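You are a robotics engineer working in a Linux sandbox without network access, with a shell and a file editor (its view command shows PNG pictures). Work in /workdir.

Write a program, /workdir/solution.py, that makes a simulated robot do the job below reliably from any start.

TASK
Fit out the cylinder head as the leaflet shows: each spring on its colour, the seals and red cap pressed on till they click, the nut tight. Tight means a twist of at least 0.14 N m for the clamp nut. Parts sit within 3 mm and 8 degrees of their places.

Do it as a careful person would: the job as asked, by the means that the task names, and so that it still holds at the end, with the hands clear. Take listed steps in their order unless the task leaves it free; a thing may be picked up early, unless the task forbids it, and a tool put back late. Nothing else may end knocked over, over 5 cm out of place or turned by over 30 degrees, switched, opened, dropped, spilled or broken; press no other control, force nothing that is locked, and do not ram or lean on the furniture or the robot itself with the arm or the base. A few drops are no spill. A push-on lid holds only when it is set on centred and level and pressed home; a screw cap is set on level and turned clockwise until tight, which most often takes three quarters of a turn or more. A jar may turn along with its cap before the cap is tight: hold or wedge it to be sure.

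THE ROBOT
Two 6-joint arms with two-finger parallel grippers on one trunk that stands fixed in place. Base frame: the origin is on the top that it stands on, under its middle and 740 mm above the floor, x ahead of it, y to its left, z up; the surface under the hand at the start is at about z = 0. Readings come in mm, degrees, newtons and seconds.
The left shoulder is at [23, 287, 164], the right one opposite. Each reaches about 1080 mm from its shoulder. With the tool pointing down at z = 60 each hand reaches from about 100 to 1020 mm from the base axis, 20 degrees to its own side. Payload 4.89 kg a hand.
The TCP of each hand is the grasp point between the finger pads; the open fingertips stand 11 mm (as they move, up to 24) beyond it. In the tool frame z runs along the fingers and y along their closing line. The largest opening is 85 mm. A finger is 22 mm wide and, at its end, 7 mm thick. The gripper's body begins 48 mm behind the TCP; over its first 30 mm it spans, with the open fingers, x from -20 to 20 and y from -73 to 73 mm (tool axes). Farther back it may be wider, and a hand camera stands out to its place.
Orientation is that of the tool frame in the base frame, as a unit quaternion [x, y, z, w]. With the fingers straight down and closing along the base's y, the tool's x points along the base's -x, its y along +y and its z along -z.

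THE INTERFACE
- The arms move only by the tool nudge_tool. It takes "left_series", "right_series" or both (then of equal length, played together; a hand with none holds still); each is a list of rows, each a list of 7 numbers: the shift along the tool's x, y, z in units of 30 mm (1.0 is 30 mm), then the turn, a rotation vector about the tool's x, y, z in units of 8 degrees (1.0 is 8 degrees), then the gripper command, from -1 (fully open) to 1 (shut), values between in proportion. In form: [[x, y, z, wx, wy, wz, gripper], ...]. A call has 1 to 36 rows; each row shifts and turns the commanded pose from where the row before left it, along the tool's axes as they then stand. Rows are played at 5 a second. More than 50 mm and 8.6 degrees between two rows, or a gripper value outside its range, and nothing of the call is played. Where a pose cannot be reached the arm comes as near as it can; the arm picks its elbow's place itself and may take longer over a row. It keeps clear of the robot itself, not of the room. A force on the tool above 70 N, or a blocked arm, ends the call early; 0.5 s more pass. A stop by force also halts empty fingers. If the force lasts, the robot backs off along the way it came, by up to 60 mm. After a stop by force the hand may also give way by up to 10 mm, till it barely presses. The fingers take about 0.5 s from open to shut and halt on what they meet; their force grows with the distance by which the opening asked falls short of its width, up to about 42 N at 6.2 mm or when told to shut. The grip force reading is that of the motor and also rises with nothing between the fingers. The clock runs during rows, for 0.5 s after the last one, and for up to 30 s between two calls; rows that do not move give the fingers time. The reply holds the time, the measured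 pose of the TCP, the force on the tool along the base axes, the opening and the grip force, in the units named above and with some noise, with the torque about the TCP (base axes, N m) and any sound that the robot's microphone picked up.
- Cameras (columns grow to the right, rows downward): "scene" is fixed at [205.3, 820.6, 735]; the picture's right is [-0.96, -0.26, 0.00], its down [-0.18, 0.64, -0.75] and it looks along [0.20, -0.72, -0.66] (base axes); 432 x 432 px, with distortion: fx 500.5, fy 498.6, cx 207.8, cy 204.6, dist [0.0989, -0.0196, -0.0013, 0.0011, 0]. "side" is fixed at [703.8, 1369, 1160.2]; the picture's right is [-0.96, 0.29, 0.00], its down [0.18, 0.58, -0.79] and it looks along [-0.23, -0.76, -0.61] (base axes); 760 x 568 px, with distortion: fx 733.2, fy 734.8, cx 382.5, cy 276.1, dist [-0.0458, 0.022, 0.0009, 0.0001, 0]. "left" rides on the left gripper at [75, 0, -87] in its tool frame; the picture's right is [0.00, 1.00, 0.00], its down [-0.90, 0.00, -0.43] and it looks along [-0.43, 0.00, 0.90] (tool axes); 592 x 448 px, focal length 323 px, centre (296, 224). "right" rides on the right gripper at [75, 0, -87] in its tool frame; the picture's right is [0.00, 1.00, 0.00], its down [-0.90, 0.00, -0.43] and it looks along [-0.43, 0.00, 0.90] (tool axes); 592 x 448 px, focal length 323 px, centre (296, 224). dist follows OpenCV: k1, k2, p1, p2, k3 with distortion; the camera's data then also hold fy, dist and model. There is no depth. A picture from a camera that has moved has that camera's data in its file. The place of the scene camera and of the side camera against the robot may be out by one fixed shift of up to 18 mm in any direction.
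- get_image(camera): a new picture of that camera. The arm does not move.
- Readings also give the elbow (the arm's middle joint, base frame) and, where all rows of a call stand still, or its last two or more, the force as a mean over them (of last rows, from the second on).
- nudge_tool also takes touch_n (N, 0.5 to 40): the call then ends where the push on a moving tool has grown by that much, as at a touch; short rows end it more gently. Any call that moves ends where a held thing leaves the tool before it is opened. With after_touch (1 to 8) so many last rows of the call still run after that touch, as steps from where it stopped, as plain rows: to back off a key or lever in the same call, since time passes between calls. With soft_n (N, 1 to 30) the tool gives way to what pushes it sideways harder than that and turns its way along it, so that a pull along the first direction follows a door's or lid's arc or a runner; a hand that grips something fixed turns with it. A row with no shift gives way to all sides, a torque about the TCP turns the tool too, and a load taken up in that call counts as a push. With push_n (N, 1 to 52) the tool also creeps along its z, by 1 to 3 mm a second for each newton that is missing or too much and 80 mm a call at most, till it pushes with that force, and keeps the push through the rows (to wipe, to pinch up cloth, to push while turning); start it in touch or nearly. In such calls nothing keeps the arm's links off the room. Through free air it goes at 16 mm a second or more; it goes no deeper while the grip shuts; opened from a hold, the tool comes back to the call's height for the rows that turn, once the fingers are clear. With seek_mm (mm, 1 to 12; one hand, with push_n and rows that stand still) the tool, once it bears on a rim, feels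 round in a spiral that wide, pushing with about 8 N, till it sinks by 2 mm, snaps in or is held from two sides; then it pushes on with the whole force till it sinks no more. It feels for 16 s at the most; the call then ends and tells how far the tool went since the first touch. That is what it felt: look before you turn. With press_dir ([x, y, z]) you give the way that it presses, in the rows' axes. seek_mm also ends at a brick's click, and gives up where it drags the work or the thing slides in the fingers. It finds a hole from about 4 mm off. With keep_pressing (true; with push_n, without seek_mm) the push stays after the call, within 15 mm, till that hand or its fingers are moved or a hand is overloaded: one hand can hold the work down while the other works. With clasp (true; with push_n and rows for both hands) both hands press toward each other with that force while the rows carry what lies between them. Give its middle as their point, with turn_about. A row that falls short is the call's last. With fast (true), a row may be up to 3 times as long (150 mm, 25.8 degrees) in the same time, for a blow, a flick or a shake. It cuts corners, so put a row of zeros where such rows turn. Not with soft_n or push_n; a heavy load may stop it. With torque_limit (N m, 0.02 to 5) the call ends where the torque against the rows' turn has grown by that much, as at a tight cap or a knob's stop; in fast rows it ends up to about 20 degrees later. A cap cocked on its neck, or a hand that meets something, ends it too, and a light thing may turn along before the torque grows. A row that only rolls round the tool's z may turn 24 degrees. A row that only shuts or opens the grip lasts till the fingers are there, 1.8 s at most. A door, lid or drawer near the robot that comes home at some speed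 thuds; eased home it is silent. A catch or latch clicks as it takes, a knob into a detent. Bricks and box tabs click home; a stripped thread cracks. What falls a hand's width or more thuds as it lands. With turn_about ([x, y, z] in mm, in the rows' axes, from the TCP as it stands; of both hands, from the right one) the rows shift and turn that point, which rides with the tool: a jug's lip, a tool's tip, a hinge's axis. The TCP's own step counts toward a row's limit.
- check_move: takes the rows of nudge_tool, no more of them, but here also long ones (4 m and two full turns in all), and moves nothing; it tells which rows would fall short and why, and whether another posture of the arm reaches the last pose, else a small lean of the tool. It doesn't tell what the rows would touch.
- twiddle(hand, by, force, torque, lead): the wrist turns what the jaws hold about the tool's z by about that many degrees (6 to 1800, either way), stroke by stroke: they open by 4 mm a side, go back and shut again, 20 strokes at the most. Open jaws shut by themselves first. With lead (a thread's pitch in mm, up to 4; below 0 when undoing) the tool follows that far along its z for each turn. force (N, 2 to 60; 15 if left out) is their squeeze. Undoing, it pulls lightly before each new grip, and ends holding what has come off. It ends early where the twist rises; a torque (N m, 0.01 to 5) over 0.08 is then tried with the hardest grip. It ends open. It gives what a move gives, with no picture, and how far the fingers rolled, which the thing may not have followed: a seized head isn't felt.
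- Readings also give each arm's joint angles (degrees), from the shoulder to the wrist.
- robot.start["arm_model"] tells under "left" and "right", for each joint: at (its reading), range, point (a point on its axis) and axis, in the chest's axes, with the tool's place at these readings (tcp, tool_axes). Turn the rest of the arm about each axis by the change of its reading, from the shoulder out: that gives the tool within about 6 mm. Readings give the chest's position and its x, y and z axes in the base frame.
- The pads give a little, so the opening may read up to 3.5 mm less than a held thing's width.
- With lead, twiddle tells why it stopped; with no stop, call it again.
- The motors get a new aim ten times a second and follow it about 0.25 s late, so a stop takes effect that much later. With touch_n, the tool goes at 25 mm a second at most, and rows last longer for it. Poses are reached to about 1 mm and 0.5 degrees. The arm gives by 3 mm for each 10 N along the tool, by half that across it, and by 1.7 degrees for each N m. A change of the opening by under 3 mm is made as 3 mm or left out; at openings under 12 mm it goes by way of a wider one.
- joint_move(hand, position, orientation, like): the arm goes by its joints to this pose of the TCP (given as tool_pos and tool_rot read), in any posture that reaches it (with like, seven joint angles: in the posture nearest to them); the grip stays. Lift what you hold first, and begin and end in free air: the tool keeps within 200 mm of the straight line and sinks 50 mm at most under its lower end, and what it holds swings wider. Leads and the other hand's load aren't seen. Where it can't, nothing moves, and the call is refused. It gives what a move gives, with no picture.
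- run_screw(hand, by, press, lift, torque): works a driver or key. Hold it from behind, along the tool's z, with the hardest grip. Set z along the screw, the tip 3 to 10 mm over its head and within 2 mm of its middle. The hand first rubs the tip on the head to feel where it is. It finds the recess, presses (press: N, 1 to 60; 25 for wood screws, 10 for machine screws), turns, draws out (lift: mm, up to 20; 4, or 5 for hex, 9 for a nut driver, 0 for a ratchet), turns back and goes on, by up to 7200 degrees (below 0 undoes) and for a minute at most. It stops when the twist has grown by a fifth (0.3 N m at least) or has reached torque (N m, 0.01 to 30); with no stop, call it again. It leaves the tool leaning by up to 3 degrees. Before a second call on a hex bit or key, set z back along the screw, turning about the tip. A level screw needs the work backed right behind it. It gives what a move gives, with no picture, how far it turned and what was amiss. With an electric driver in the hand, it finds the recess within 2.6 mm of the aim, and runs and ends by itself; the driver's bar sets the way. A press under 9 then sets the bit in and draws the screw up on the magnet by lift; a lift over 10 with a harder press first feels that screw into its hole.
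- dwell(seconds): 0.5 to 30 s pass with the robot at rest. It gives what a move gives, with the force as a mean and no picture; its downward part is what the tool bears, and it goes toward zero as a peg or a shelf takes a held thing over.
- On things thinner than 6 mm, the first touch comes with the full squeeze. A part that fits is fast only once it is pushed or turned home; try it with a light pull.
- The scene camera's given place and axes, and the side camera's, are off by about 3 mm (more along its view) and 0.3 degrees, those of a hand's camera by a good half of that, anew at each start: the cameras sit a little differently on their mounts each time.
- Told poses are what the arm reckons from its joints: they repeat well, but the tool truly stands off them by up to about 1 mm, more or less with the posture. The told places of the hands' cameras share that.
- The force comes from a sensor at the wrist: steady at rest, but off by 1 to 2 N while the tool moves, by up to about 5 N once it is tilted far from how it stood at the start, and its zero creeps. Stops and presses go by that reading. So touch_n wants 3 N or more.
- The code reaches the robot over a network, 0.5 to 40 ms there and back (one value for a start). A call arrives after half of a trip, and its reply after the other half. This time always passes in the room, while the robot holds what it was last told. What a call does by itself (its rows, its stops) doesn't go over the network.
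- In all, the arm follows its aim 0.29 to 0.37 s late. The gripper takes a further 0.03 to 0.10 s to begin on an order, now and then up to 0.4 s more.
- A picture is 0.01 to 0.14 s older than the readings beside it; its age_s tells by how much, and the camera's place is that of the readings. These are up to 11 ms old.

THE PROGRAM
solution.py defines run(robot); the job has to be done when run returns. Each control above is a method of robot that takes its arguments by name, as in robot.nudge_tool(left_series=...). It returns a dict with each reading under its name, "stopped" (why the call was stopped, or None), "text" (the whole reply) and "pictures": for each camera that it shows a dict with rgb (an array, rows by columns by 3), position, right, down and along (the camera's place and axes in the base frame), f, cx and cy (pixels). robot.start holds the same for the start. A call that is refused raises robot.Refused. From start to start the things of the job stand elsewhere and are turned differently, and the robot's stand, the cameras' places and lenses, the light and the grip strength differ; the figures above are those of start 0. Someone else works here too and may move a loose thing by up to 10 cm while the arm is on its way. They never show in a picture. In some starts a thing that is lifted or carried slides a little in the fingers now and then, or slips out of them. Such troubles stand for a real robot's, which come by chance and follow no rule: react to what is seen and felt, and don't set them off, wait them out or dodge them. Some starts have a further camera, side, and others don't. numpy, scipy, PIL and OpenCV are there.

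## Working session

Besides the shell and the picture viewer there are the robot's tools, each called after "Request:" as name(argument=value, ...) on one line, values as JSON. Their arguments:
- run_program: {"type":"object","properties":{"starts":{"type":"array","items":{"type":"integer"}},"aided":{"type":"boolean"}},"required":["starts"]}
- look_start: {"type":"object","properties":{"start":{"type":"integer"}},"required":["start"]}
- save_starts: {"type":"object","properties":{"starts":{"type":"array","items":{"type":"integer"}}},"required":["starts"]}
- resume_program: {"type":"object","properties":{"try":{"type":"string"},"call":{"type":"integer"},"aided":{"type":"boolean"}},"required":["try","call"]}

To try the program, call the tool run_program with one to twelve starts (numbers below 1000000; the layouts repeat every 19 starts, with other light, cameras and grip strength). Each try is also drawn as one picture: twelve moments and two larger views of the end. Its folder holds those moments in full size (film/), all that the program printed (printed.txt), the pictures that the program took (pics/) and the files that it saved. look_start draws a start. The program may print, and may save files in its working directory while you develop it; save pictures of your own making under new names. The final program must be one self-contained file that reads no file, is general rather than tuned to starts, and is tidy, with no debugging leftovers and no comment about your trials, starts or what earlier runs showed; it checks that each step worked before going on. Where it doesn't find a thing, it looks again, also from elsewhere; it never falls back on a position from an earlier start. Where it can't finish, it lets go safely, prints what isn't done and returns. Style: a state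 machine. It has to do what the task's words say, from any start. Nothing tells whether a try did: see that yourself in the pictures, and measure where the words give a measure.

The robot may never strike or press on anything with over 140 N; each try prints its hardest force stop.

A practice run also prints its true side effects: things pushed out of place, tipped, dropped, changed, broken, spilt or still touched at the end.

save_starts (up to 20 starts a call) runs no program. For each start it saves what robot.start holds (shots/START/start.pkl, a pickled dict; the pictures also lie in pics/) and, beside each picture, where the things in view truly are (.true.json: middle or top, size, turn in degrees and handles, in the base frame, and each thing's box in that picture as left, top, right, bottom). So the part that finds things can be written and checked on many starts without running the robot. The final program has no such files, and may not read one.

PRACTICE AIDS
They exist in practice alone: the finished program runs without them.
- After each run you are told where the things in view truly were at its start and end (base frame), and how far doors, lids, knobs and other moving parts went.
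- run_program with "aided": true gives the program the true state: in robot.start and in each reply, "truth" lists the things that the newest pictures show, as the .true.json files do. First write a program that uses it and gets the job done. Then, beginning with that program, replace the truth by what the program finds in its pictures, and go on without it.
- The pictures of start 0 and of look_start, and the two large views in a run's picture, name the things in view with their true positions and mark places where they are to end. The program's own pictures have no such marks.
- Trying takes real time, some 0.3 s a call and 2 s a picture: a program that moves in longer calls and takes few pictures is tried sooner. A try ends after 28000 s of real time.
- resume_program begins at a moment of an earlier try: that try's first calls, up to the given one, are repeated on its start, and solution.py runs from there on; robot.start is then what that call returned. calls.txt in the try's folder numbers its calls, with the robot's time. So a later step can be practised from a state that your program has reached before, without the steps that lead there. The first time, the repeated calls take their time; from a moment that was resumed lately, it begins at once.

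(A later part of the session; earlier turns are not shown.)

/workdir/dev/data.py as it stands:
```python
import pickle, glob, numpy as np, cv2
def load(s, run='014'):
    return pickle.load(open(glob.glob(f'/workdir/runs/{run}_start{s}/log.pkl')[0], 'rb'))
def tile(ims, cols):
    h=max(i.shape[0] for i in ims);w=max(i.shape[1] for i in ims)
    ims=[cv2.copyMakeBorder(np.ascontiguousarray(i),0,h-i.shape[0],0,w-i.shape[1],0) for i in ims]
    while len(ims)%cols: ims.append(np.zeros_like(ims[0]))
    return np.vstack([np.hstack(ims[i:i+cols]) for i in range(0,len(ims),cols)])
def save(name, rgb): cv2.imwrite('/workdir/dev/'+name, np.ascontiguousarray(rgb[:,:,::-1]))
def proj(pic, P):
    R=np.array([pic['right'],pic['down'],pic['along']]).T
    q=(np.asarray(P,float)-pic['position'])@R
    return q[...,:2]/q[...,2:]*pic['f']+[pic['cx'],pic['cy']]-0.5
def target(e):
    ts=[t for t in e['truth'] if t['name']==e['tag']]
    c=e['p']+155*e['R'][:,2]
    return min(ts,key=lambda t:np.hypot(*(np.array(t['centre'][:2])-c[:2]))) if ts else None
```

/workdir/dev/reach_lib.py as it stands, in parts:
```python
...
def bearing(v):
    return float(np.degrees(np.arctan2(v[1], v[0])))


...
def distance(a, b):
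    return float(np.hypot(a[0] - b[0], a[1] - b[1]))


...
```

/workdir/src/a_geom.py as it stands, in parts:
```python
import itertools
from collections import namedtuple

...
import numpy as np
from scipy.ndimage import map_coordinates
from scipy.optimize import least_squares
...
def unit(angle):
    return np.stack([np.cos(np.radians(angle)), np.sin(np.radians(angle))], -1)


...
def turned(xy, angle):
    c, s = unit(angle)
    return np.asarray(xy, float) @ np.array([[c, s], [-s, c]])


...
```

View /workdir/dev/v.png

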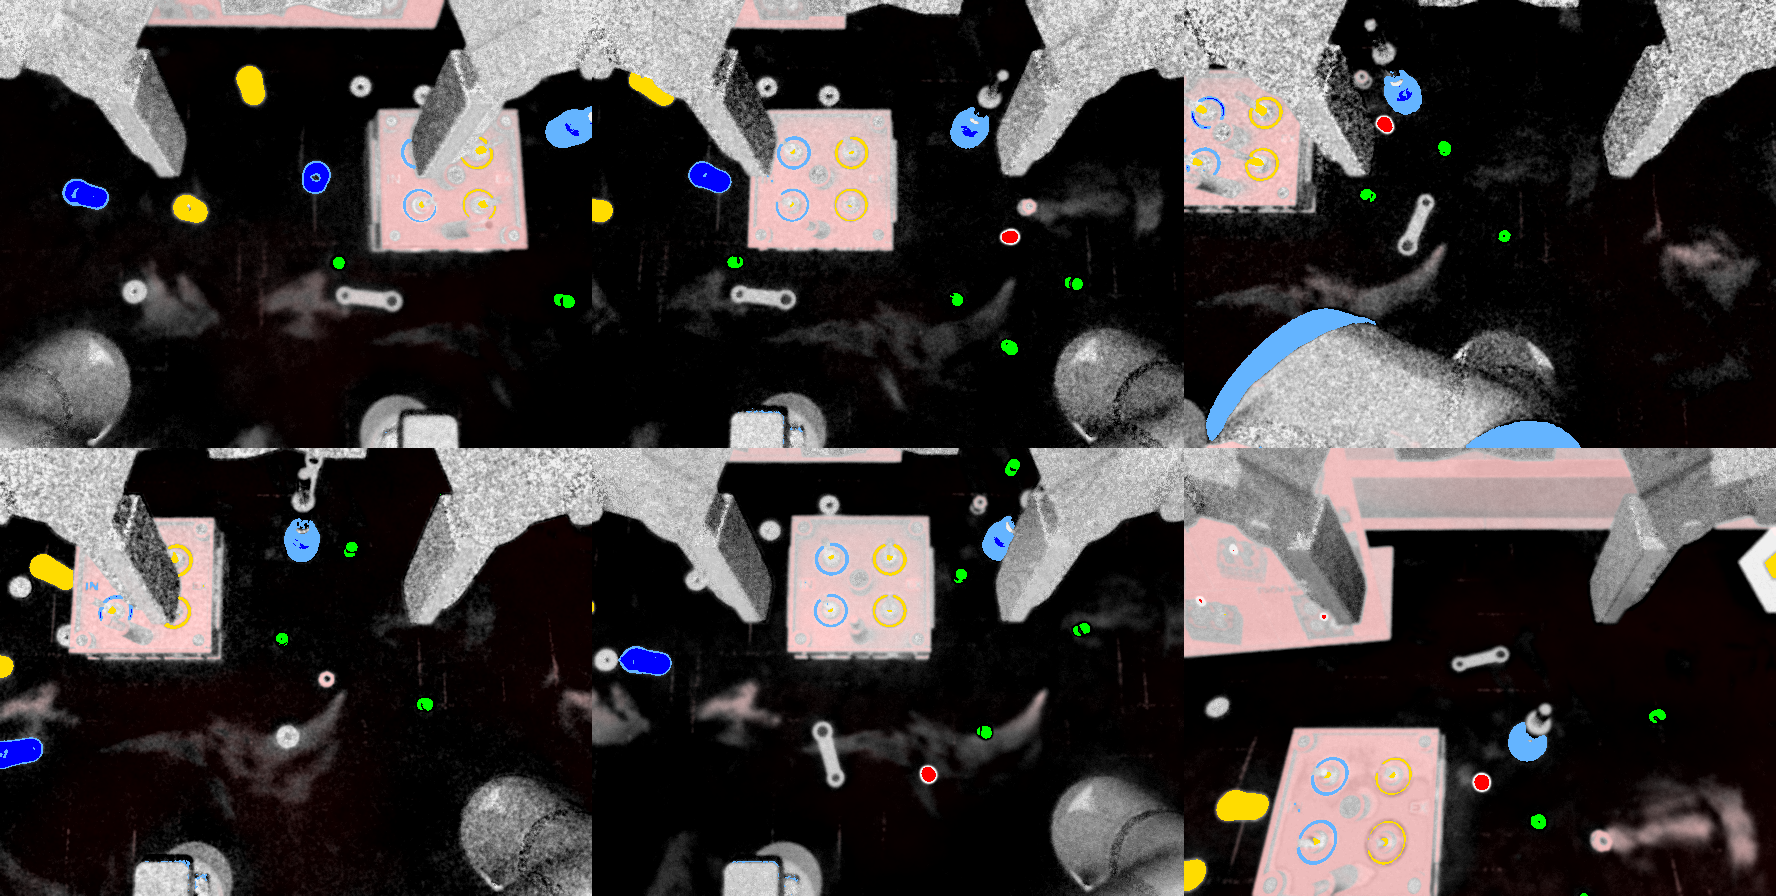

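```bash
cd /workdir && cat > src/b_model.py <<'EOF'

# ---------------------------------------------------------------- the parts

# A circular edge of a flat top face; side is 1 where the face lies inside it, -1 for a hole.
Rim = namedtuple("Rim", "x y z radius side")
# A round piece of a part, standing at x along the part from height low to height high.
Drum = namedtuple("Drum", "x radius low high")
Kind = namedtuple("Kind", "name colour drums rims width tip_z")

SPRING_DRUMS = [Drum(0, 15.6, 0, 44)]
SPRING_RIMS = [Rim(0, 0, 44, 15.7, 1), Rim(0, 0, 44, 11.5, -1)]
SEAL = Kind("seal", "green", [Drum(0, 8.3, 0, 11), Drum(0, 7, 11, 15)],
            [Rim(0, 0, 15, 4.4, -1)], 17, 2.5)
BLUE_SPRING = Kind("blue spring", "blue", SPRING_DRUMS, SPRING_RIMS, 31, 22)
YELLOW_SPRING = Kind("yellow spring", "yellow", SPRING_DRUMS, SPRING_RIMS, 31, 22)
RETAINER = Kind("retainer", "grey", [Drum(0, 15.8, 6, 11), Drum(0, 11, 0, 6)],
                [Rim(0, 0, 11, 15.7, 1), Rim(0, 0, 11, 6, -1)], 31.5, 2.5)
INJECTOR = Kind("injector", "pale blue", [Drum(0, 24, 0, 20), Drum(0, 16, 20, 48)],
                [Rim(0, 0, 148, 5.5, 1)], 14, 112)
CLAMP = Kind("clamp", "grey", [Drum(31, 13, 0, 10), Drum(-31, 11.3, 0, 10)]
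             + [Drum(x, 8.5, 0, 10) for x in range(-18, 19, 6)],
             [Rim(31, 0, 10, 8.25, -1), Rim(-31, 0, 10, 6.25, -1)], 17.5, 2.5)
NUT = Kind("nut", "grey", [Drum(0, 10.5, 0, 3), Drum(0, 9.2, 3, 13)],
           [Rim(0, 0, 13, 5.1, -1)], 17, 3.5)
CAP = Kind("cap", "red", [Drum(0, 9, 0, 17)], [Rim(0, 0, 17, 8.7, 1)], 18, 4)
KINDS = [SEAL, BLUE_SPRING, YELLOW_SPRING, RETAINER, INJECTOR, CLAMP, NUT, CAP]

# The cylinder head, in its own axes: the stud lies behind the injector bore, the blue rings left.
DECK_Z = 60.5
BLUE_VALVES = [(32, 35), (-32, 35)]
YELLOW_VALVES = [(32, -35), (-32, -35)]
VALVES = BLUE_VALVES + YELLOW_VALVES
BOLT_HOLES = [Rim(x, y, 68, 6.5, -1) for x in (-64, 64) for y in (-66, 66)]
HEAD_RIMS = BOLT_HOLES + [Rim(x, y, DECK_Z, 20.7, 1) for x, y in VALVES]
EOF
cat > src/c_see.py <<'EOF'

# ---------------------------------------------------------------- seeing

# Colours as log(red / green) and log(blue / green), counted from those of the bench mat.
COLOURS = {"mat": (0, 0), "grey": (0.21, 0.09), "yellow": (0.4, -0.7), "blue": (-0.12, 0.5),
           "pale blue": (0, 0.28), "green": (-0.22, -0.2), "red": (1.0, 0.08)}


def log_colours(rgb):
    logs = np.log(cv2.GaussianBlur(rgb.astype(np.float32), (0, 0), 0.8) + 8)
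    return np.dstack([logs[..., 0] - logs[..., 1], logs[..., 2] - logs[..., 1], logs.mean(2)])


def commonest_colour(pictures):
    """The colour of the mat, which fills most of the pictures of the bench."""
    colours = np.vstack([log_colours(rgb)[:260:4, ::4].reshape(-1, 3) for rgb in pictures])
    counts, reds, blues = np.histogram2d(colours[:, 0], colours[:, 1], 80, [[-0.8, 0.8]] * 2)
    red, blue = np.unravel_index(cv2.GaussianBlur(counts, (0, 0), 1.5).argmax(), counts.shape)
    near = np.hypot(colours[:, 0] - reds[red], colours[:, 1] - blues[blue]) < 0.08
    return np.median(colours[near], 0)


def sample(image, pixels):
    flat = np.asarray(pixels, np.float32).reshape(-1, pixels.shape[-2], 2)
    values = cv2.remap(image, flat, None, cv2.INTER_LINEAR, borderMode=cv2.BORDER_REPLICATE)
    return values.reshape(pixels.shape[:-1] + image.shape[2:])


def disc(radius):
    return cv2.getStructuringElement(cv2.MORPH_ELLIPSE, (2 * radius + 1,) * 2)


class Camera:
    """What is learnt about a hand's camera: where it sits, and how the mat looks to it."""

    def __init__(self, picture, tcp):
        self.mount = np.r_[(picture["position"] - tcp) @ View.told_axes(picture), 0, 0, 0]
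        self.mat = None


class View:
    """One picture of a hand's camera."""

    def __init__(self, picture, tcp, camera):
        self.rgb = picture["rgb"].astype(np.float32)
        self.size = np.array(self.rgb.shape[1::-1])
        self.focal, self.middle = picture["f"], np.array([picture["cx"], picture["cy"]]) - 0.5
        self.told, self.tcp, self.camera = self.told_axes(picture), tcp, camera

    @staticmethod
    def told_axes(picture):
        columns = np.array([picture["right"], picture["down"], picture["along"]]).T
        return Rotation.from_matrix(columns).as_matrix()

    @property
    def eye(self):
        return self.tcp + self.told @ self.camera.mount[:3]

    @property
    def axes(self):
        return self.told @ Rotation.from_rotvec(self.camera.mount[3:], degrees=True).as_matrix()

    def pixel(self, points):
        local = (points - self.eye) @ self.axes
        return local[..., :2] / np.maximum(local[..., 2:], 1) * self.focal + self.middle

    def ground(self, pixels, z):
        """Where the rays through these pixels meet the level z."""
        flat = (np.asarray(pixels) - self.middle) / self.focal
        rays = np.concatenate([flat, np.ones_like(flat[..., :1])], -1) @ self.axes.T
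        eye = self.eye
        return eye[:2] + rays[..., :2] * ((eye[2] - z) / np.maximum(-rays[..., 2], 0.05))[..., None]

    def holds(self, pixels, margin=2):
        return ((pixels >= margin) & (pixels <= self.size - 1 - margin)).all(-1)

    @cached_property
    def colours(self):
        return log_colours(self.rgb) - self.camera.mat.astype(np.float32)

    @cached_property
    def greyness(self):
        grey = np.array(COLOURS["grey"], np.float32)
        return self.colours[..., :2] @ grey / (grey @ grey)

    @cached_property
    def masks(self):
        centres = np.array(list(COLOURS.values()), np.float32)
        nearest = ((self.colours[..., None, :2] - centres) ** 2).sum(-1).argmin(-1)
        masks = {name: nearest == index for index, name in enumerate(COLOURS)}
        plain = (masks["mat"] | masks["grey"])
        masks["mat"] = plain & (self.greyness < 0.7) & (self.colours[..., 2] > -0.9)
        masks["grey"] = plain & ~masks["mat"]
        return {name: mask.astype(np.uint8) for name, mask in masks.items()}


def on_level(xy, z):
    xy = np.asarray(xy, float)
    return np.concatenate([xy, np.broadcast_to(z, xy.shape[:-1])[..., None]], -1)


def placed(local, place):
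    """Points given in a thing's own axes, for the thing at place = (x, y, yaw)."""
    return place[:2] + turned(local, place[2])


def trace_rims(view, rims, place, span):
    """For spokes across each rim, the pixel where the colour leaves that of the face."""
    spokes = unit(np.arange(0, 360, 10))
    steps = np.linspace(-span - 0.5, span + 0.5, 41)
    owners, pixels = [], []
    for index, rim in enumerate(rims):
        def ring(radii):
            xy = placed(rim[:2], place) + spokes[:, None] * np.reshape(radii, (-1, 1))
            return view.pixel(on_level(xy, rim.z))

        lines = ring(rim.radius + rim.side * steps)
        face = np.median(sample(view.rgb, ring(rim.radius - rim.side * 1.6))[:, 0], 0)
        contrast = np.linalg.norm(sample(view.rgb, lines) - face, axis=-1)
        blur = 0.45 / np.linalg.norm(lines[:, 1] - lines[:, 0], axis=-1).mean()
        slope = gaussian_filter1d(contrast, blur, order=1, mode="nearest")
        slope = np.maximum(slope, 0) / np.sqrt(contrast + 30)
        best = slope.argmax(1)
        for spoke in np.flatnonzero((best > 1) & (best < len(steps) - 2)):
            at = best[spoke]
            before, after = contrast[spoke, :at].min(), contrast[spoke, at:].max()
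            if after - before > 10 and before < 0.6 * after and view.holds(lines[spoke]).all():
                owners.append(index)
                pixels.append(lines[spoke, at])
    return np.array(owners, int), np.reshape(pixels, (-1, 2))


def fit_rims(views, rims, place, spans, calibrate=False):
    """Refines a thing's place on its rims. Also gives the share of the rims that was seen."""
    table, camera = np.array(rims, float), views[0].camera
    first_mount = camera.mount
    state = np.r_[place, 0.0, first_mount if calibrate else []]
    for span in spans:
        traces = [trace_rims(view, rims, state[:3], span) for view in views]
        if sum(len(owners) for owners, _ in traces) < 10:
            return state[:3], 0.0

        def misses(trial):
            if calibrate:
                camera.mount = trial[4:]
            centres, radii = placed(table[:, :2], trial), table[:, 3] + trial[3] * table[:, 4]
            return np.concatenate([
                np.linalg.norm(view.ground(pixels, table[owners, 2]) - centres[owners], axis=1)
                - radii[owners] for view, (owners, pixels) in zip(views, traces)])

        def with_priors(trial):
            drift = (trial[4:] - first_mount) * np.repeat([0.03, 0.3], 3) if calibrate else []
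            return np.r_[misses(trial), 0.01 * (trial[2] - place[2]), 0.5 * trial[3], drift]

        state = least_squares(with_priors, state, loss="cauchy", f_scale=span / 6).x
        seen = np.sum(np.abs(misses(state)) < 0.5)
    return state[:3], seen / (36 * len(rims) * len(views))


def find_head(view):
    """The head's rough place in a picture, by its coloured rings and its bolt holes."""
    step = 2.0
    xs, ys = (np.arange(-330, 331, step) + middle for middle in view.ground(view.middle, DECK_Z))
    grid = np.stack(np.meshgrid(xs, ys), -1)

    def plan(image, z):
        pixels = view.pixel(on_level(grid, z))
        return sample(image.astype(np.float32), pixels) * view.holds(pixels)

    def mean_between(image, inner, outer):
        radii = np.hypot(*np.mgrid[-14:15, -14:15]) * step
        kernel = ((radii >= inner) & (radii <= outer)).astype(np.float32)
        return cv2.filter2D(image, -1, kernel / kernel.sum())

    metal = view.masks["grey"] & (view.colours[..., 2] > -0.25)
    deck, rim = plan(metal, DECK_Z), plan(metal, BOLT_HOLES[0].z)
    around = mean_between(deck, 23, 27)
    blue = mean_between(plan(view.masks["blue"] | view.masks["pale blue"], DECK_Z), 17, 20.5)
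    yellow = mean_between(plan(view.masks["yellow"], DECK_Z), 17, 20.5)
    hole = mean_between(rim, 8, 11) * mean_between(1 - rim, 0, 4.5)
    marks = ([(blue * around, xy) for xy in BLUE_VALVES] + [(hole, at[:2]) for at in BOLT_HOLES]
             + [(yellow * around, xy) for xy in YELLOW_VALVES])
    best = (0.0, None)
    for yaw in np.arange(-180, 180, 2.5):
        score = sum(np.roll(image, -np.round(turned(xy, yaw)[::-1] / step).astype(int), (0, 1))
                    for image, xy in marks) / len(marks)
        if score.max() > best[0]:
            best = (score.max(), np.r_[grid.reshape(-1, 2)[score.argmax()], yaw])
    return best
EOF
sed -i 's/^from collections import namedtuple/from collections import namedtuple\nfrom functools import cached_property/; s/from scipy.ndimage import map_coordinates/from scipy.ndimage import gaussian_filter1d/' src/a_geom.py
cat > dev/lib.py <<'EOF'
import sys; sys.path.insert(0,'/workdir/dev')
from data import *
import glob as _g
exec(compile(''.join(open(f).read() for f in sorted(_g.glob('/workdir/src/*.py'))),'sol','exec'))
np.set_printoptions(precision=2,suppress=True,linewidth=200)
def views(s,run='014'):
    L=load(s,run); out={}
    for side in('left','right'):
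        E=[e for e in L if e['side']==side]
        cam=Camera(E[0]['pic'],E[0]['p']); cam.mat=commonest_colour([e['pic']['rgb'] for e in E if e['tag']=='survey'])
        for e in E: e['view']=View(e['pic'],e['p'],cam)
        out[side]=E
    return out
EOF
python - <<'EOF'
import sys,time; sys.path.insert(0,'dev')
from lib import *
V=views(1); ims=[]
for side in V:
    for e in V[side]:
        if e['tag'] in('survey','head'):
            t=time.time(); r=find_head(e['view']); print(side,e['tag'],r,round(time.time()-t,2))
E=[e for e in V['left'] if e['tag']=='head']
for e in E[3:]:
    v=e['view']; g=np.stack(np.meshgrid(np.arange(-100,100,0.33)+320,np.arange(-100,100,.33)-50),-1)
    ims.append(sample(v.rgb,v.pixel(on_level(g,68.))).astype(np.uint8))
save('v.png',tile(ims,3))
EOF
```

```text
left survey (np.float32(0.23577574), array([558.03, 236.63, 175.  ])) 0.23
left survey (np.float32(0.1328114), array([ 414.82,  276.36, -180.  ])) 0.21
left survey (np.float32(0.47250175), array([318.83, -51.01,   0.  ])) 0.21
left survey (np.float32(0.33501485), array([320.64, -49.15,   0.  ])) 0.2
left head (np.float32(0.5994962), array([319.81, -51.59,   0.  ])) 0.22
left head (np.float32(0.59013313), array([321.7 , -50.57,   0.  ])) 0.21
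left head (np.float32(0.6100367), array([319.93, -50.15,   0.  ])) 0.21
left head (np.float32(0.61456704), array([319.8 , -50.49,   0.  ])) 0.21
left head (np.float32(0.62601006), array([320.98, -49.76,   0.  ])) 0.21
left head (np.float32(0.6275312), array([319.2 , -49.91,   0.  ])) 0.21
right survey (np.float32(0.19550498), array([ 468.03, -164.86,  -77.5 ])) 0.21
right survey (np.float32(0.2984169), array([ 323.38, -712.31,    0.  ])) 0.2
right survey (np.float32(0.5172401), array([323.42, -49.31,   0.  ])) 0.21
right survey (np.float32(0.32192886), array([324.58, -50.76,   0.  ])) 0.21
right head (np.float32(0.6219388), array([322.32, -47.84,   0.  ])) 0.22
right head (np.float32(0.6107248), array([316.15, -49.1 ,   0.  ])) 0.21
right head (np.float32(0.6287797), array([319.84, -53.58,   0.  ])) 0.22
right head (np.float32(0.59152937), array([321.04, -52.7 ,   0.  ])) 0.25
right head (np.float32(0.5696549), array([317.28, -48.79,   0.  ])) 0.23
right head (np.float32(0.6104355), array([322.63, -48.17,   0.  ])) 0.22
```

View /workdir/dev/v.png

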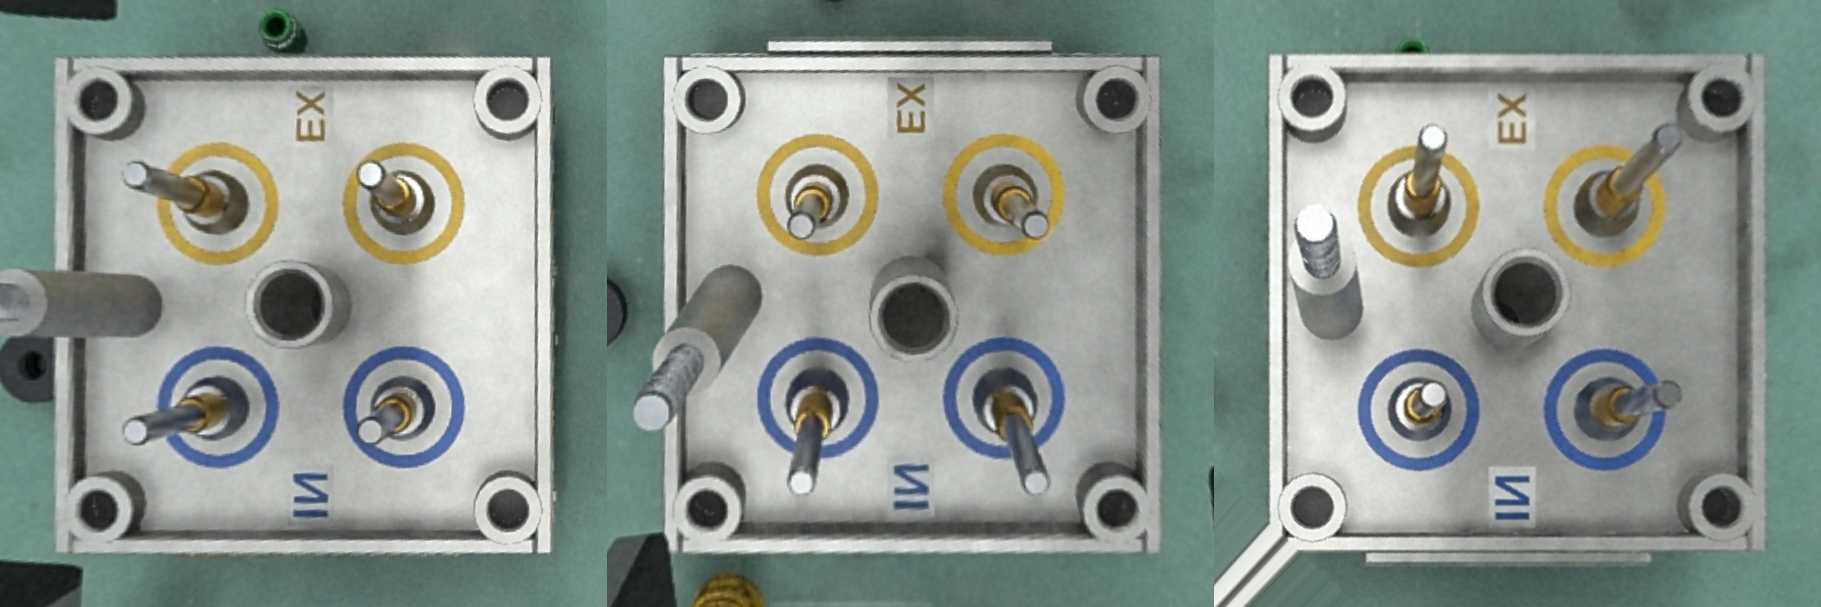

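```bash
cd /workdir && python - <<'EOF'
import re
s=open('src/c_see.py').read()
s=s.replace('''def fit_rims(views, rims, place, spans, calibrate=False):
    """Refines a thing's place on its rims. Also gives the share of the rims that was seen."""
    table, camera = np.array(rims, float), views[0].camera
    first_mount = camera.mount
    state = np.r_[place, 0.0, first_mount if calibrate else []]
    for span in spans:
        traces = [trace_rims(view, rims, state[:3], span) for view in views]
''','''def fit_rims(views, rims, guesses, spans, calibrate=False):
    """Refines a thing's place on its rims, from one guess for each view.

    Gives the place and the share of the rims seen there. With calibrate, the camera's mount is
    fitted too.
    """
    table, camera = np.array(rims, float), views[0].camera
    place, first_mount = guesses[0], camera.mount
    state = np.r_[place, 0.0, first_mount if calibrate else []]
    for span in spans:
        traces = [trace_rims(view, rims, guess, span) for view, guess in zip(views, guesses)]
''').replace('''        seen = np.sum(np.abs(misses(state)) < 0.5)
''','''        seen = np.sum(np.abs(misses(state)) < 0.5)
        guesses = [state[:3]] * len(views)
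''').replace('''loss="cauchy", f_scale=span / 6''','''loss="soft_l1", f_scale=span / 10''')
open('src/c_see.py','w').write(s)
s=open('src/b_model.py').read()
s=s.replace("[Rim(x, y, 68, 6.5, -1) for x in (-64, 64) for y in (-66, 66)]","[Rim(x, y, 68, 6.5, -1) for x in (-67.5, 67.5) for y in (-67.5, 67.5)]")
open('src/b_model.py','w').write(s)
EOF
cat > dev/cal.py <<'EOF'
import sys,time; sys.path.insert(0,'dev')
from lib import *
RINGS=HEAD_RIMS[4:]+[Rim(x,y,DECK_Z,16.6,-1) for x,y in VALVES]
H=[]
for s in range(1,7):
  V=views(s)
  for side in V:
    vs=[e['view'] for e in V[side] if e['tag']=='head']; t=time.time()
    g=[fit_rims([v],RINGS,[find_head(v)[1]],(2,2))[0] for v in vs]
    m0=vs[0].camera.mount
    p,sh=fit_rims(vs,RINGS,g,(2,1.5,1),True)
    per=np.array([fit_rims([v],RINGS,[p],(1,))[0]-p for v in vs])
    print(s,side,p,round(sh,2),vs[0].camera.mount-m0,'per',np.abs(per).max(0),round(time.time()-t,1))
    tr=[trace_rims(v,BOLT_HOLES,p,2.) for v in vs]; T=np.array(BOLT_HOLES,float)
    def res(q):
        C=placed(np.sign(T[:,:2])*q[:2],p)
        return np.concatenate([np.linalg.norm(v.ground(px,np.full(len(o),q[2]))-C[o],axis=1)-q[3] for v,(o,px) in zip(vs,tr)])
    r=least_squares(res,[67.5,67.5,68,6.5],loss='cauchy',f_scale=.2); H.append(r.x)
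print(np.array(H))
EOF
python dev/cal.py
```

```text
1 left [320.1  -50.02  -0.82] 0.9 [ 1.46 -0.51 -1.35 -0.12 -0.33  0.7 ] per [0.13 0.24 0.03] 1.7
1 right [319.98 -50.11   0.52] 0.92 [-1.02 -3.26 -0.8  -0.01  0.25 -0.33] per [0.11 0.15 0.05] 1.7
2 left [319.97 -50.61 -11.71] 0.93 [15.68  0.92 -1.91 -0.11 -4.95 10.45] per [0.08 0.14 0.05] 1.6
2 right [320.54 -50.59   0.16] 0.94 [ 2.05 -0.96  3.84 -0.01  0.17 -0.11] per [0.05 0.05 0.03] 1.5
3 left [370.29   0.36  -1.23] 0.92 [ 1.46 -0.5   4.09 -0.19 -0.55  1.02] per [0.21 0.28 0.04] 1.4
3 right [371.    -0.12  -0.94] 0.92 [-0.34 -1.2  -0.95 -0.15 -0.26  0.89] per [0.18 0.05 0.06] 1.5
4 left [ 370.45 -100.03   -8.47] 0.92 [11.56  2.29  0.67  0.12 -3.7   7.62] per [0.13 0.09 0.03] 1.7
4 right [370.4  -99.97  -2.85] 0.94 [ 1.84  0.2   0.2  -0.12 -1.3   2.64] per [0.09 0.04 0.02] 1.8
5 left [319.44 -49.37   0.9 ] 0.88 [-1.18  1.53 -0.37  0.01  0.51 -1.  ] per [0.22 0.3  0.06] 1.7
5 right [319.57 -50.05   2.18] 0.94 [-4.91 -0.39 -1.99 -0.07  1.01 -2.08] per [0.11 0.08 0.05] 1.7
6 left [370.17 -99.59  -0.68] 0.88 [-0.15 -2.36  1.23  0.03 -0.06  0.87] per [0.35 0.25 0.07] 1.6
6 right [370.21 -99.99   6.44] 0.94 [-4.63 -0.86  1.24  0.05  2.73 -6.08] per [0.1  0.08 0.03] 1.6
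[[67.93 67.93 68.77  7.24]
 [67.95 67.98 68.77  7.3 ]
 [67.97 67.95 68.76  7.12]
 [67.94 67.96 68.83  7.21]
 [67.98 67.97 68.85  7.09]
 [67.95 67.97 68.84  7.31]
 [67.99 68.   68.6   7.07]
 [67.97 67.97 68.71  7.14]
 [67.99 68.01 68.66  7.05]
 [67.95 67.96 68.75  7.14]
 [67.97 67.94 68.73  7.25]
 [67.99 67.94 68.79  7.21]]
```

```bash
cd /workdir && python - <<'EOF'
s=open('src/c_see.py').read()
s=s.replace('''            drift = (trial[4:] - first_mount) * np.repeat([0.03, 0.3], 3) if calibrate else []
            return np.r_[misses(trial), 0.01 * (trial[2] - place[2]), 0.5 * trial[3], drift]

        state = least_squares(with_priors, state, loss="soft_l1", f_scale=span / 10).x
''','''            drift = (trial[4:] - first_mount) * np.repeat([0.3, 5.0], 3) if calibrate else []
            bounded = span / 4 * np.arctan(misses(trial) * 4 / span)
            return np.r_[bounded, 0.01 * (trial[2] - place[2]), 0.5 * trial[3], drift]

        state = least_squares(with_priors, state).x
''')
open('src/c_see.py','w').write(s)
s=open('src/b_model.py').read()
s=s.replace("[Rim(x, y, 68, 6.5, -1) for x in (-67.5, 67.5) for y in (-67.5, 67.5)]","[Rim(x, y, 68.7, 7.1, -1) for x in (-68, 68) for y in (-68, 68)]")
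open('src/b_model.py','w').write(s)
EOF
cat >> dev/lib.py <<'EOF'
def calibrated(s,run='014',verbose=False):
    V=views(s,run)
    for side in V:
        vs=[e['view'] for e in V[side] if e['tag']=='head']
        g=[fit_rims([v],HEAD_RIMS,[find_head(v)[1]],(3,2.5))[0] for v in vs]
        m0=vs[0].camera.mount
        p,sh=fit_rims(vs,HEAD_RIMS,g,(3,1.5,1),True)
        for e in V[side]: e['head']=p
        if verbose:
            per=np.array([fit_rims([v],HEAD_RIMS,[p],(2,1))[0]-p for v in vs])
            print(s,side,p,round(sh,2),vs[0].camera.mount-m0,'per',np.abs(per).max(0))
    return V
EOF
python - <<'EOF'
import sys,time; sys.path.insert(0,'dev')
from lib import *
M={}
for s in range(1,11):
    V=calibrated(s,verbose=True)
    M[s]={k:(V[k][0]['view'].camera.mount,V[k][0]['head']) for k in V}
pickle.dump(M,open('dev/mounts014.pkl','wb'))
EOF
```

```text
1 left [320.11 -50.01  -0.04] 0.91 [ 0.42 -0.53 -1.49 -0.13  0.    0.  ] per [0.16 0.23 0.02]
1 right [319.98 -50.14   0.12] 0.91 [-0.39 -3.29 -0.81 -0.02  0.06  0.03] per [0.13 0.23 0.04]
2 left [320.01 -50.52  -0.15] 0.94 [ 0.74 -0.44 -2.72 -0.07 -0.02 -0.  ] per [0.18 0.15 0.02]
2 right [320.54 -50.61   0.  ] 0.95 [ 2.23 -0.99  3.83 -0.02  0.1   0.04] per [0.05 0.07 0.03]
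3 left [370.33   0.36  -0.06] 0.91 [-0.11 -0.38  4.03 -0.15 -0.04 -0.01] per [0.25 0.34 0.03]
3 right [371.03  -0.12  -0.04] 0.91 [-1.5  -1.18 -0.86 -0.14  0.12  0.07] per [0.23 0.09 0.04]
4 left [ 370.44 -100.05   -0.01] 0.88 [ 0.78  0.93  0.04 -0.01 -0.1  -0.03] per [0.29 0.23 0.05]
4 right [ 370.42 -100.01    0.06] 0.93 [-1.91  0.1   0.13 -0.14 -0.06 -0.  ] per [0.16 0.1  0.01]
5 left [319.49 -49.35  -0.21] 0.88 [ 0.35  1.46 -0.57 -0.01  0.01  0.  ] per [0.28 0.33 0.07]
5 right [319.59 -50.04  -0.11] 0.93 [-1.79 -0.6  -2.09 -0.09  0.    0.  ] per [0.05 0.1  0.03]
6 left [370.21 -99.57   0.08] 0.84 [-0.98 -2.34  1.16  0.03  0.24  0.13] per [0.37 0.23 0.05]
6 right [370.22 -99.93  -0.2 ] 0.93 [ 3.61 -0.98  1.16  0.05 -0.06 -0.08] per [0.1  0.22 0.04]
7 left [369.95   0.16  -0.07] 0.94 [ 1.65 -1.29  1.83  0.03 -0.1  -0.04] per [0.11 0.14 0.02]
7 right [369.88  -0.11   0.09] 0.92 [ 0.09  1.17 -0.54 -0.03  0.04  0.02] per [0.1  0.13 0.02]
8 left [370.23  50.33   0.08] 0.94 [-0.83  0.77  1.09 -0.16  0.04  0.03] per [0.1  0.13 0.03]
8 right [370.2   50.21   0.05] 0.86 [-1.02  0.53 -0.71 -0.06  0.05  0.04] per [0.28 0.24 0.02]
9 left [ 369.97 -100.12    0.04] 0.93 [-0.3   0.26  0.62 -0.03 -0.09 -0.05] per [0.28 0.19 0.03]
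9 right [ 370.4  -100.02    0.09] 0.95 [-0.6  -1.32 -3.75  0.08 -0.07 -0.04] per [0.09 0.11 0.02]
10 left [370.   -99.65   0.07] 0.94 [-0.53 -1.32  0.73  0.05  0.16  0.08] per [0.11 0.15 0.03]
10 right [370.07 -99.96   0.1 ] 0.95 [ 1.48 -0.88 -0.25 -0.07  0.12  0.04] per [0.04 0.05 0.02]
```

```bash
cd /workdir && cat >> src/c_see.py <<'EOF'


Part = namedtuple("Part", "kind place quality")


def outline(view, kind, place, corner, shape):
    """The mask that a part covers in a window of the picture."""
    mask = np.zeros(shape, np.uint8)
    for drum in kind.drums:
        circle = placed((drum.x, 0), place) + drum.radius * unit(np.arange(0, 360, 20))
        pixels = view.pixel(np.vstack([on_level(circle, drum.low), on_level(circle, drum.high)]))
        hull = cv2.convexHull(np.round((pixels - corner) * 16).astype(np.int32))
        cv2.fillConvexPoly(mask, hull, 1, shift=4)
    return mask


def match_blob(view, kind, blob, corner):
    """Places a part so that it covers the blob, and tells how well it does."""
    def pixels_of(mask):
        return np.argwhere(mask)[:, ::-1] + corner

    level = max(drum.high for drum in kind.drums) / 2
    spread = view.ground(pixels_of(blob), level)
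    place = np.r_[spread.mean(0), bearing(np.linalg.eigh(np.cov(spread.T))[1][:, 1])]
    mask = outline(view, kind, place, corner, blob.shape)
    if mask.any():
        place[:2] += spread.mean(0) - view.ground(pixels_of(mask), level).mean(0)
        mask = outline(view, kind, place, corner, blob.shape)
    return Part(kind, place, (mask & blob).sum() / (mask | blob).sum())


def blobs(view):
    """Each patch of one colour that lies on the mat: colour, mask, its window, brightness."""
    masks = view.masks
    solid_grey = masks["grey"] & ((view.greyness > 0.85) | (view.colours[..., 2] < -0.9))
    layers = [("green", cv2.morphologyEx(masks["green"], cv2.MORPH_CLOSE, disc(2))),
              ("yellow", masks["yellow"]), ("red", masks["red"]),
              ("blue", masks["blue"] | masks["pale blue"]),
              ("grey", cv2.morphologyEx(masks["grey"], cv2.MORPH_OPEN, disc(1))),
              ("grey", cv2.morphologyEx(solid_grey, cv2.MORPH_CLOSE, disc(1)))]
    for colour, layer in layers:
        contours, nesting = cv2.findContours(layer, cv2.RETR_CCOMP, cv2.CHAIN_APPROX_NONE)
        for contour, links in zip(contours, nesting[0] if contours else []):
            points = contour[:, 0]
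            if links[3] >= 0 or not 40 < cv2.contourArea(contour) < 15000:
                continue
            if not view.holds(points).all():
                continue
            corner = np.maximum(points.min(0) - 15, 0)
            window = tuple(slice(low, high + 16) for low, high in zip(corner, points.max(0)))[::-1]
            blob = np.zeros_like(layer[window])
            cv2.fillPoly(blob, [(points if colour == "grey" else cv2.convexHull(points)) - corner], 1)
            fringe = cv2.dilate(blob, disc(6)) > cv2.dilate(blob, disc(3))
            if masks["mat"][window][fringe].mean() < 0.55:
                continue
            _, blueness, light = np.percentile(view.colours[window][(blob & layer[window]) > 0], 65, 0)
            yield "pale blue" if colour == "blue" and blueness < 0.42 else colour, blob, corner, light


def spot_parts(view):
    """The parts that stand on the mat in a picture, roughly placed."""
    parts = []
    for colour, blob, corner, light in blobs(view):
        kinds = [kind for kind in KINDS if kind.colour == colour
                 and not (kind is NUT and light < -0.15) and not (kind is RETAINER and light > 0.1)]
        best = max((match_blob(view, kind, blob, corner) for kind in kinds), key=lambda p: p.quality)
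        if best.quality > 0.4:
            parts.append(best)
    parts.sort(key=lambda part: -part.quality)
    return [part for index, part in enumerate(parts)
            if all(distance(part.place, other.place) > 12 for other in parts[:index])]
EOF
cat >> dev/lib.py <<'EOF'
NAME={'stem seal':'seal','inlet spring':'blue spring','exhaust spring':'yellow spring','valve retainer':'retainer','pencil injector':'injector','injector clamp':'clamp','clamp nut':'nut','injector cap':'cap'}
def quick(s,run='014'):
    V=views(s,run); M=pickle.load(open(f'/workdir/dev/mounts{run}.pkl','rb'))[s]
    for k in V:
        V[k][0]['view'].camera.mount=M[k][0]
        for e in V[k]: e['head']=M[k][1]
    return V
def alltruth(V):
    T={}
    for k in V:
        for e in V[k]:
            for t in e['truth']:
                if t['name'] in NAME: T[(NAME[t['name']],*t['centre'][:2])]=t
    return T
EOF
cat > dev/det.py <<'EOF'
import sys,time; sys.path.insert(0,'dev')
from lib import *
Q={};FP=[];miss=[]
for s in range(1,11):
    V=quick(s); T=alltruth(V); cnt={k:0 for k in T}
    for side in V:
        for i,e in enumerate(V[side]):
            ps=spot_parts(e['view']); hit=set()
            for p in ps:
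                m=[k for k in T if k[0]==p.kind.name and distance(k[1:],p.place)<10]
                if m:
                    Q.setdefault(p.kind.name,[]).append((p.quality,distance(m[0][1:],p.place))); hit.add(m[0])
                    if e['tag']=='survey' and p.quality>0.6: cnt[m[0]]+=1
                else: FP.append((s,side,i,e['tag'],p.kind.name,p.place.round(),round(p.quality,2)))
            if e['tag'] in NAME:
                t=target(e)
                if (NAME[t['name']],*t['centre'][:2]) not in hit: miss.append((s,side,i,e['tag']))
    print(s,[(k,c) for k,c in cnt.items() if c<2])
for k in Q: print(k,len(Q[k]),np.percentile(Q[k],[0,2,10,50,90,100],axis=0).T.ravel())
print(len(FP)); 
for f in sorted(FP,key=lambda f:-f[-1])[:25]: print(f)
print(miss)
EOF
time python dev/det.py
```

```text
1 [(('nut', 245.0, -434.0), 1), (('cap', 248.0, -391.0), 1)]
2 [(('cap', 110.0, -168.0), 1)]
3 [(('cap', 501.0, -102.0), 1)]
4 [(('nut', 507.0, -262.0), 1), (('cap', 137.0, -186.0), 1)]
5 [(('seal', 110.0, -287.0), 1), (('cap', 253.0, -292.0), 0)]
6 []
7 []
8 [(('blue spring', 167.0, 222.0), 1)]
9 [(('cap', 223.0, -83.0), 0)]
10 [(('cap', 520.0, -332.0), 0)]
retainer 518 [0.43 0.62 0.69 0.8  0.88 0.94 0.02 0.13 0.27 0.87 1.93 8.32]
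yellow spring 267 [0.43 0.66 0.91 0.97 0.98 0.99 0.08 0.21 0.41 1.06 2.59 9.83]
blue spring 262 [0.53 0.77 0.9  0.94 0.96 0.98 0.06 0.14 0.33 1.01 2.7  8.88]
clamp 116 [0.66 0.68 0.72 0.8  0.88 0.94 0.17 0.21 0.85 2.5  4.39 6.5 ]
seal 573 [0.41 0.62 0.81 0.93 0.97 0.99 0.02 0.2  0.41 1.06 2.03 6.51]
injector 148 [0.53 0.67 0.87 0.92 0.93 0.97 0.09 0.14 0.36 1.07 3.07 9.12]
cap 86 [0.43 0.51 0.72 0.82 0.89 0.93 0.18 0.3  0.45 1.22 2.12 5.53]
nut 125 [0.41 0.43 0.51 0.78 0.93 0.96 0.05 0.12 0.51 2.02 6.17 9.37]
442
(2, 'right', 17, 'injector cap', 'nut', array([ 113., -168.,  178.]), np.float64(0.96))
(3, 'right', 3, 'survey', 'nut', array([ 504., -101., -166.]), np.float64(0.96))
(3, 'right', 13, 'valve retainer', 'nut', array([ 503., -102.,  131.]), np.float64(0.96))
(4, 'right', 2, 'survey', 'nut', array([ 136., -186., -154.]), np.float64(0.96))
(4, 'right', 17, 'injector cap', 'nut', array([ 139., -186.,  176.]), np.float64(0.96))
(5, 'right', 1, 'survey', 'nut', array([ 253., -289.,   80.]), np.float64(0.96))
(9, 'right', 2, 'survey', 'nut', array([223., -82., 104.]), np.float64(0.96))
(3, 'left', 4, 'head', 'nut', array([ 503., -103.,  139.]), np.float64(0.95))
(9, 'right', 4, 'head', 'nut', array([222., -82., 137.]), np.float64(0.95))
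(3, 'left', 5, 'head', 'nut', array([ 503., -102.,  168.]), np.float64(0.94))
(5, 'right', 10, 'stem seal', 'nut', array([ 253., -290.,  100.]), np.float64(0.94))
(1, 'right', 16, 'stem seal', 'nut', array([ 249., -393.,  106.]), np.float64(0.93))
(2, 'right', 2, 'survey', 'nut', array([ 109., -169., -151.]), np.float64(0.93))
(3, 'right', 12, 'pencil injector', 'nut', array([ 504., -100., -141.]), np.float64(0.93))
(5, 'right', 2, 'survey', 'nut', array([ 253., -294.,   97.]), np.float64(0.93))
(5, 'right', 6, 'head', 'nut', array([ 251., -295.,   79.]), np.float64(0.93))
(5, 'right', 16, 'stem seal', 'nut', array([ 255., -293.,  144.]), np.float64(0.93))
(9, 'left', 4, 'head', 'nut', array([ 221.,  -84., -147.]), np.float64(0.93))
(9, 'left', 6, 'head', 'nut', array([220., -83., 177.]), np.float64(0.93))
(10, 'right', 0, 'survey', 'nut', array([ 523., -330., -154.]), np.float64(0.93))
(3, 'right', 2, 'survey', 'nut', array([ 505., -101., -174.]), np.float64(0.92))
(9, 'left', 5, 'head', 'nut', array([221., -82., 144.]), np.float64(0.92))
(9, 'left', 8, 'head', 'nut', array([221., -82., 145.]), np.float64(0.92))
(9, 'right', 5, 'head', 'nut', array([220., -83., 166.]), np.float64(0.92))
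(9, 'right', 6, 'head', 'nut', array([ 221.,  -84., -156.]), np.float64(0.92))
[(2, 'right', 17, 'injector cap'), (4, 'right', 17, 'injector cap')]
real	0m38.544s
user	0m37.308s
sys	0m0.992s
```

```bash
cd /workdir && python - <<'EOF'
s=open('src/c_see.py').read()
s=s.replace('''    solid_grey = masks["grey"] & ((view.greyness > 0.85) | (view.colours[..., 2] < -0.9))
''','''    grey = masks["grey"] & ~cv2.dilate(masks["red"] | masks["yellow"], disc(3))
    solid_grey = grey & ((view.greyness > 0.85) | (view.colours[..., 2] < -0.9))
''').replace('''cv2.morphologyEx(masks["grey"], cv2.MORPH_OPEN, disc(1))''','''cv2.morphologyEx(grey, cv2.MORPH_OPEN, disc(1))''')
open('src/c_see.py','w').write(s)
s=open('dev/det.py').read()
s=s.replace("round(p.quality,2)))","round(float(p.quality),2)));  CR.append((p.quality,crop(e['view'],p)))  if not any(distance(k[1:],p.place)<10 for k in T) or 1 else 0")
s=s.replace("Q={}","""def crop(v,p):
    u,w=np.round(v.pixel(on_level(p.place[:2],8.))).astype(int); h=40
    im=cv2.resize(cv2.copyMakeBorder(v.rgb.astype(np.uint8),100,100,100,100,0)[w+100-h:w+100+h,u+100-h:u+100+h],(150,150))
    return cv2.putText(im,f'{p.kind.name} {p.quality:.2f}',(2,12),0,0.45,(255,255,0))
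CR=[];Q={}""").replace("for f in sorted(FP,key=lambda f:-f[-1])[:25]: print(f)","CR.sort(key=lambda c:-c[0]); save('v.png',tile([c[1] for c in CR[:72]],12))")
open('dev/det.py','w').write(s)
EOF
python dev/det.py
```

```text
1 [(('nut', 245.0, -434.0), 1)]
2 []
3 []
4 [(('nut', 507.0, -262.0), 1)]
5 [(('seal', 110.0, -287.0), 1)]
6 []
7 []
8 [(('blue spring', 167.0, 222.0), 1)]
9 []
10 []
retainer 518 [0.43 0.62 0.68 0.8  0.88 0.94 0.02 0.13 0.27 0.88 1.94 8.32]
yellow spring 267 [0.43 0.66 0.91 0.97 0.98 0.99 0.08 0.21 0.41 1.06 2.59 9.83]
blue spring 262 [0.53 0.77 0.9  0.94 0.96 0.98 0.06 0.14 0.33 1.01 2.7  8.88]
clamp 116 [0.66 0.68 0.72 0.8  0.88 0.94 0.17 0.21 0.85 2.5  4.39 6.5 ]
seal 573 [0.41 0.62 0.81 0.93 0.97 0.99 0.02 0.2  0.41 1.06 2.03 6.51]
injector 148 [0.53 0.67 0.87 0.92 0.93 0.97 0.09 0.14 0.36 1.07 3.07 9.12]
cap 147 [0.43 0.54 0.72 0.81 0.88 0.96 0.08 0.16 0.45 1.17 2.04 5.53]
nut 125 [0.41 0.43 0.51 0.78 0.93 0.96 0.05 0.12 0.51 2.02 6.17 9.37]
380
[]
```

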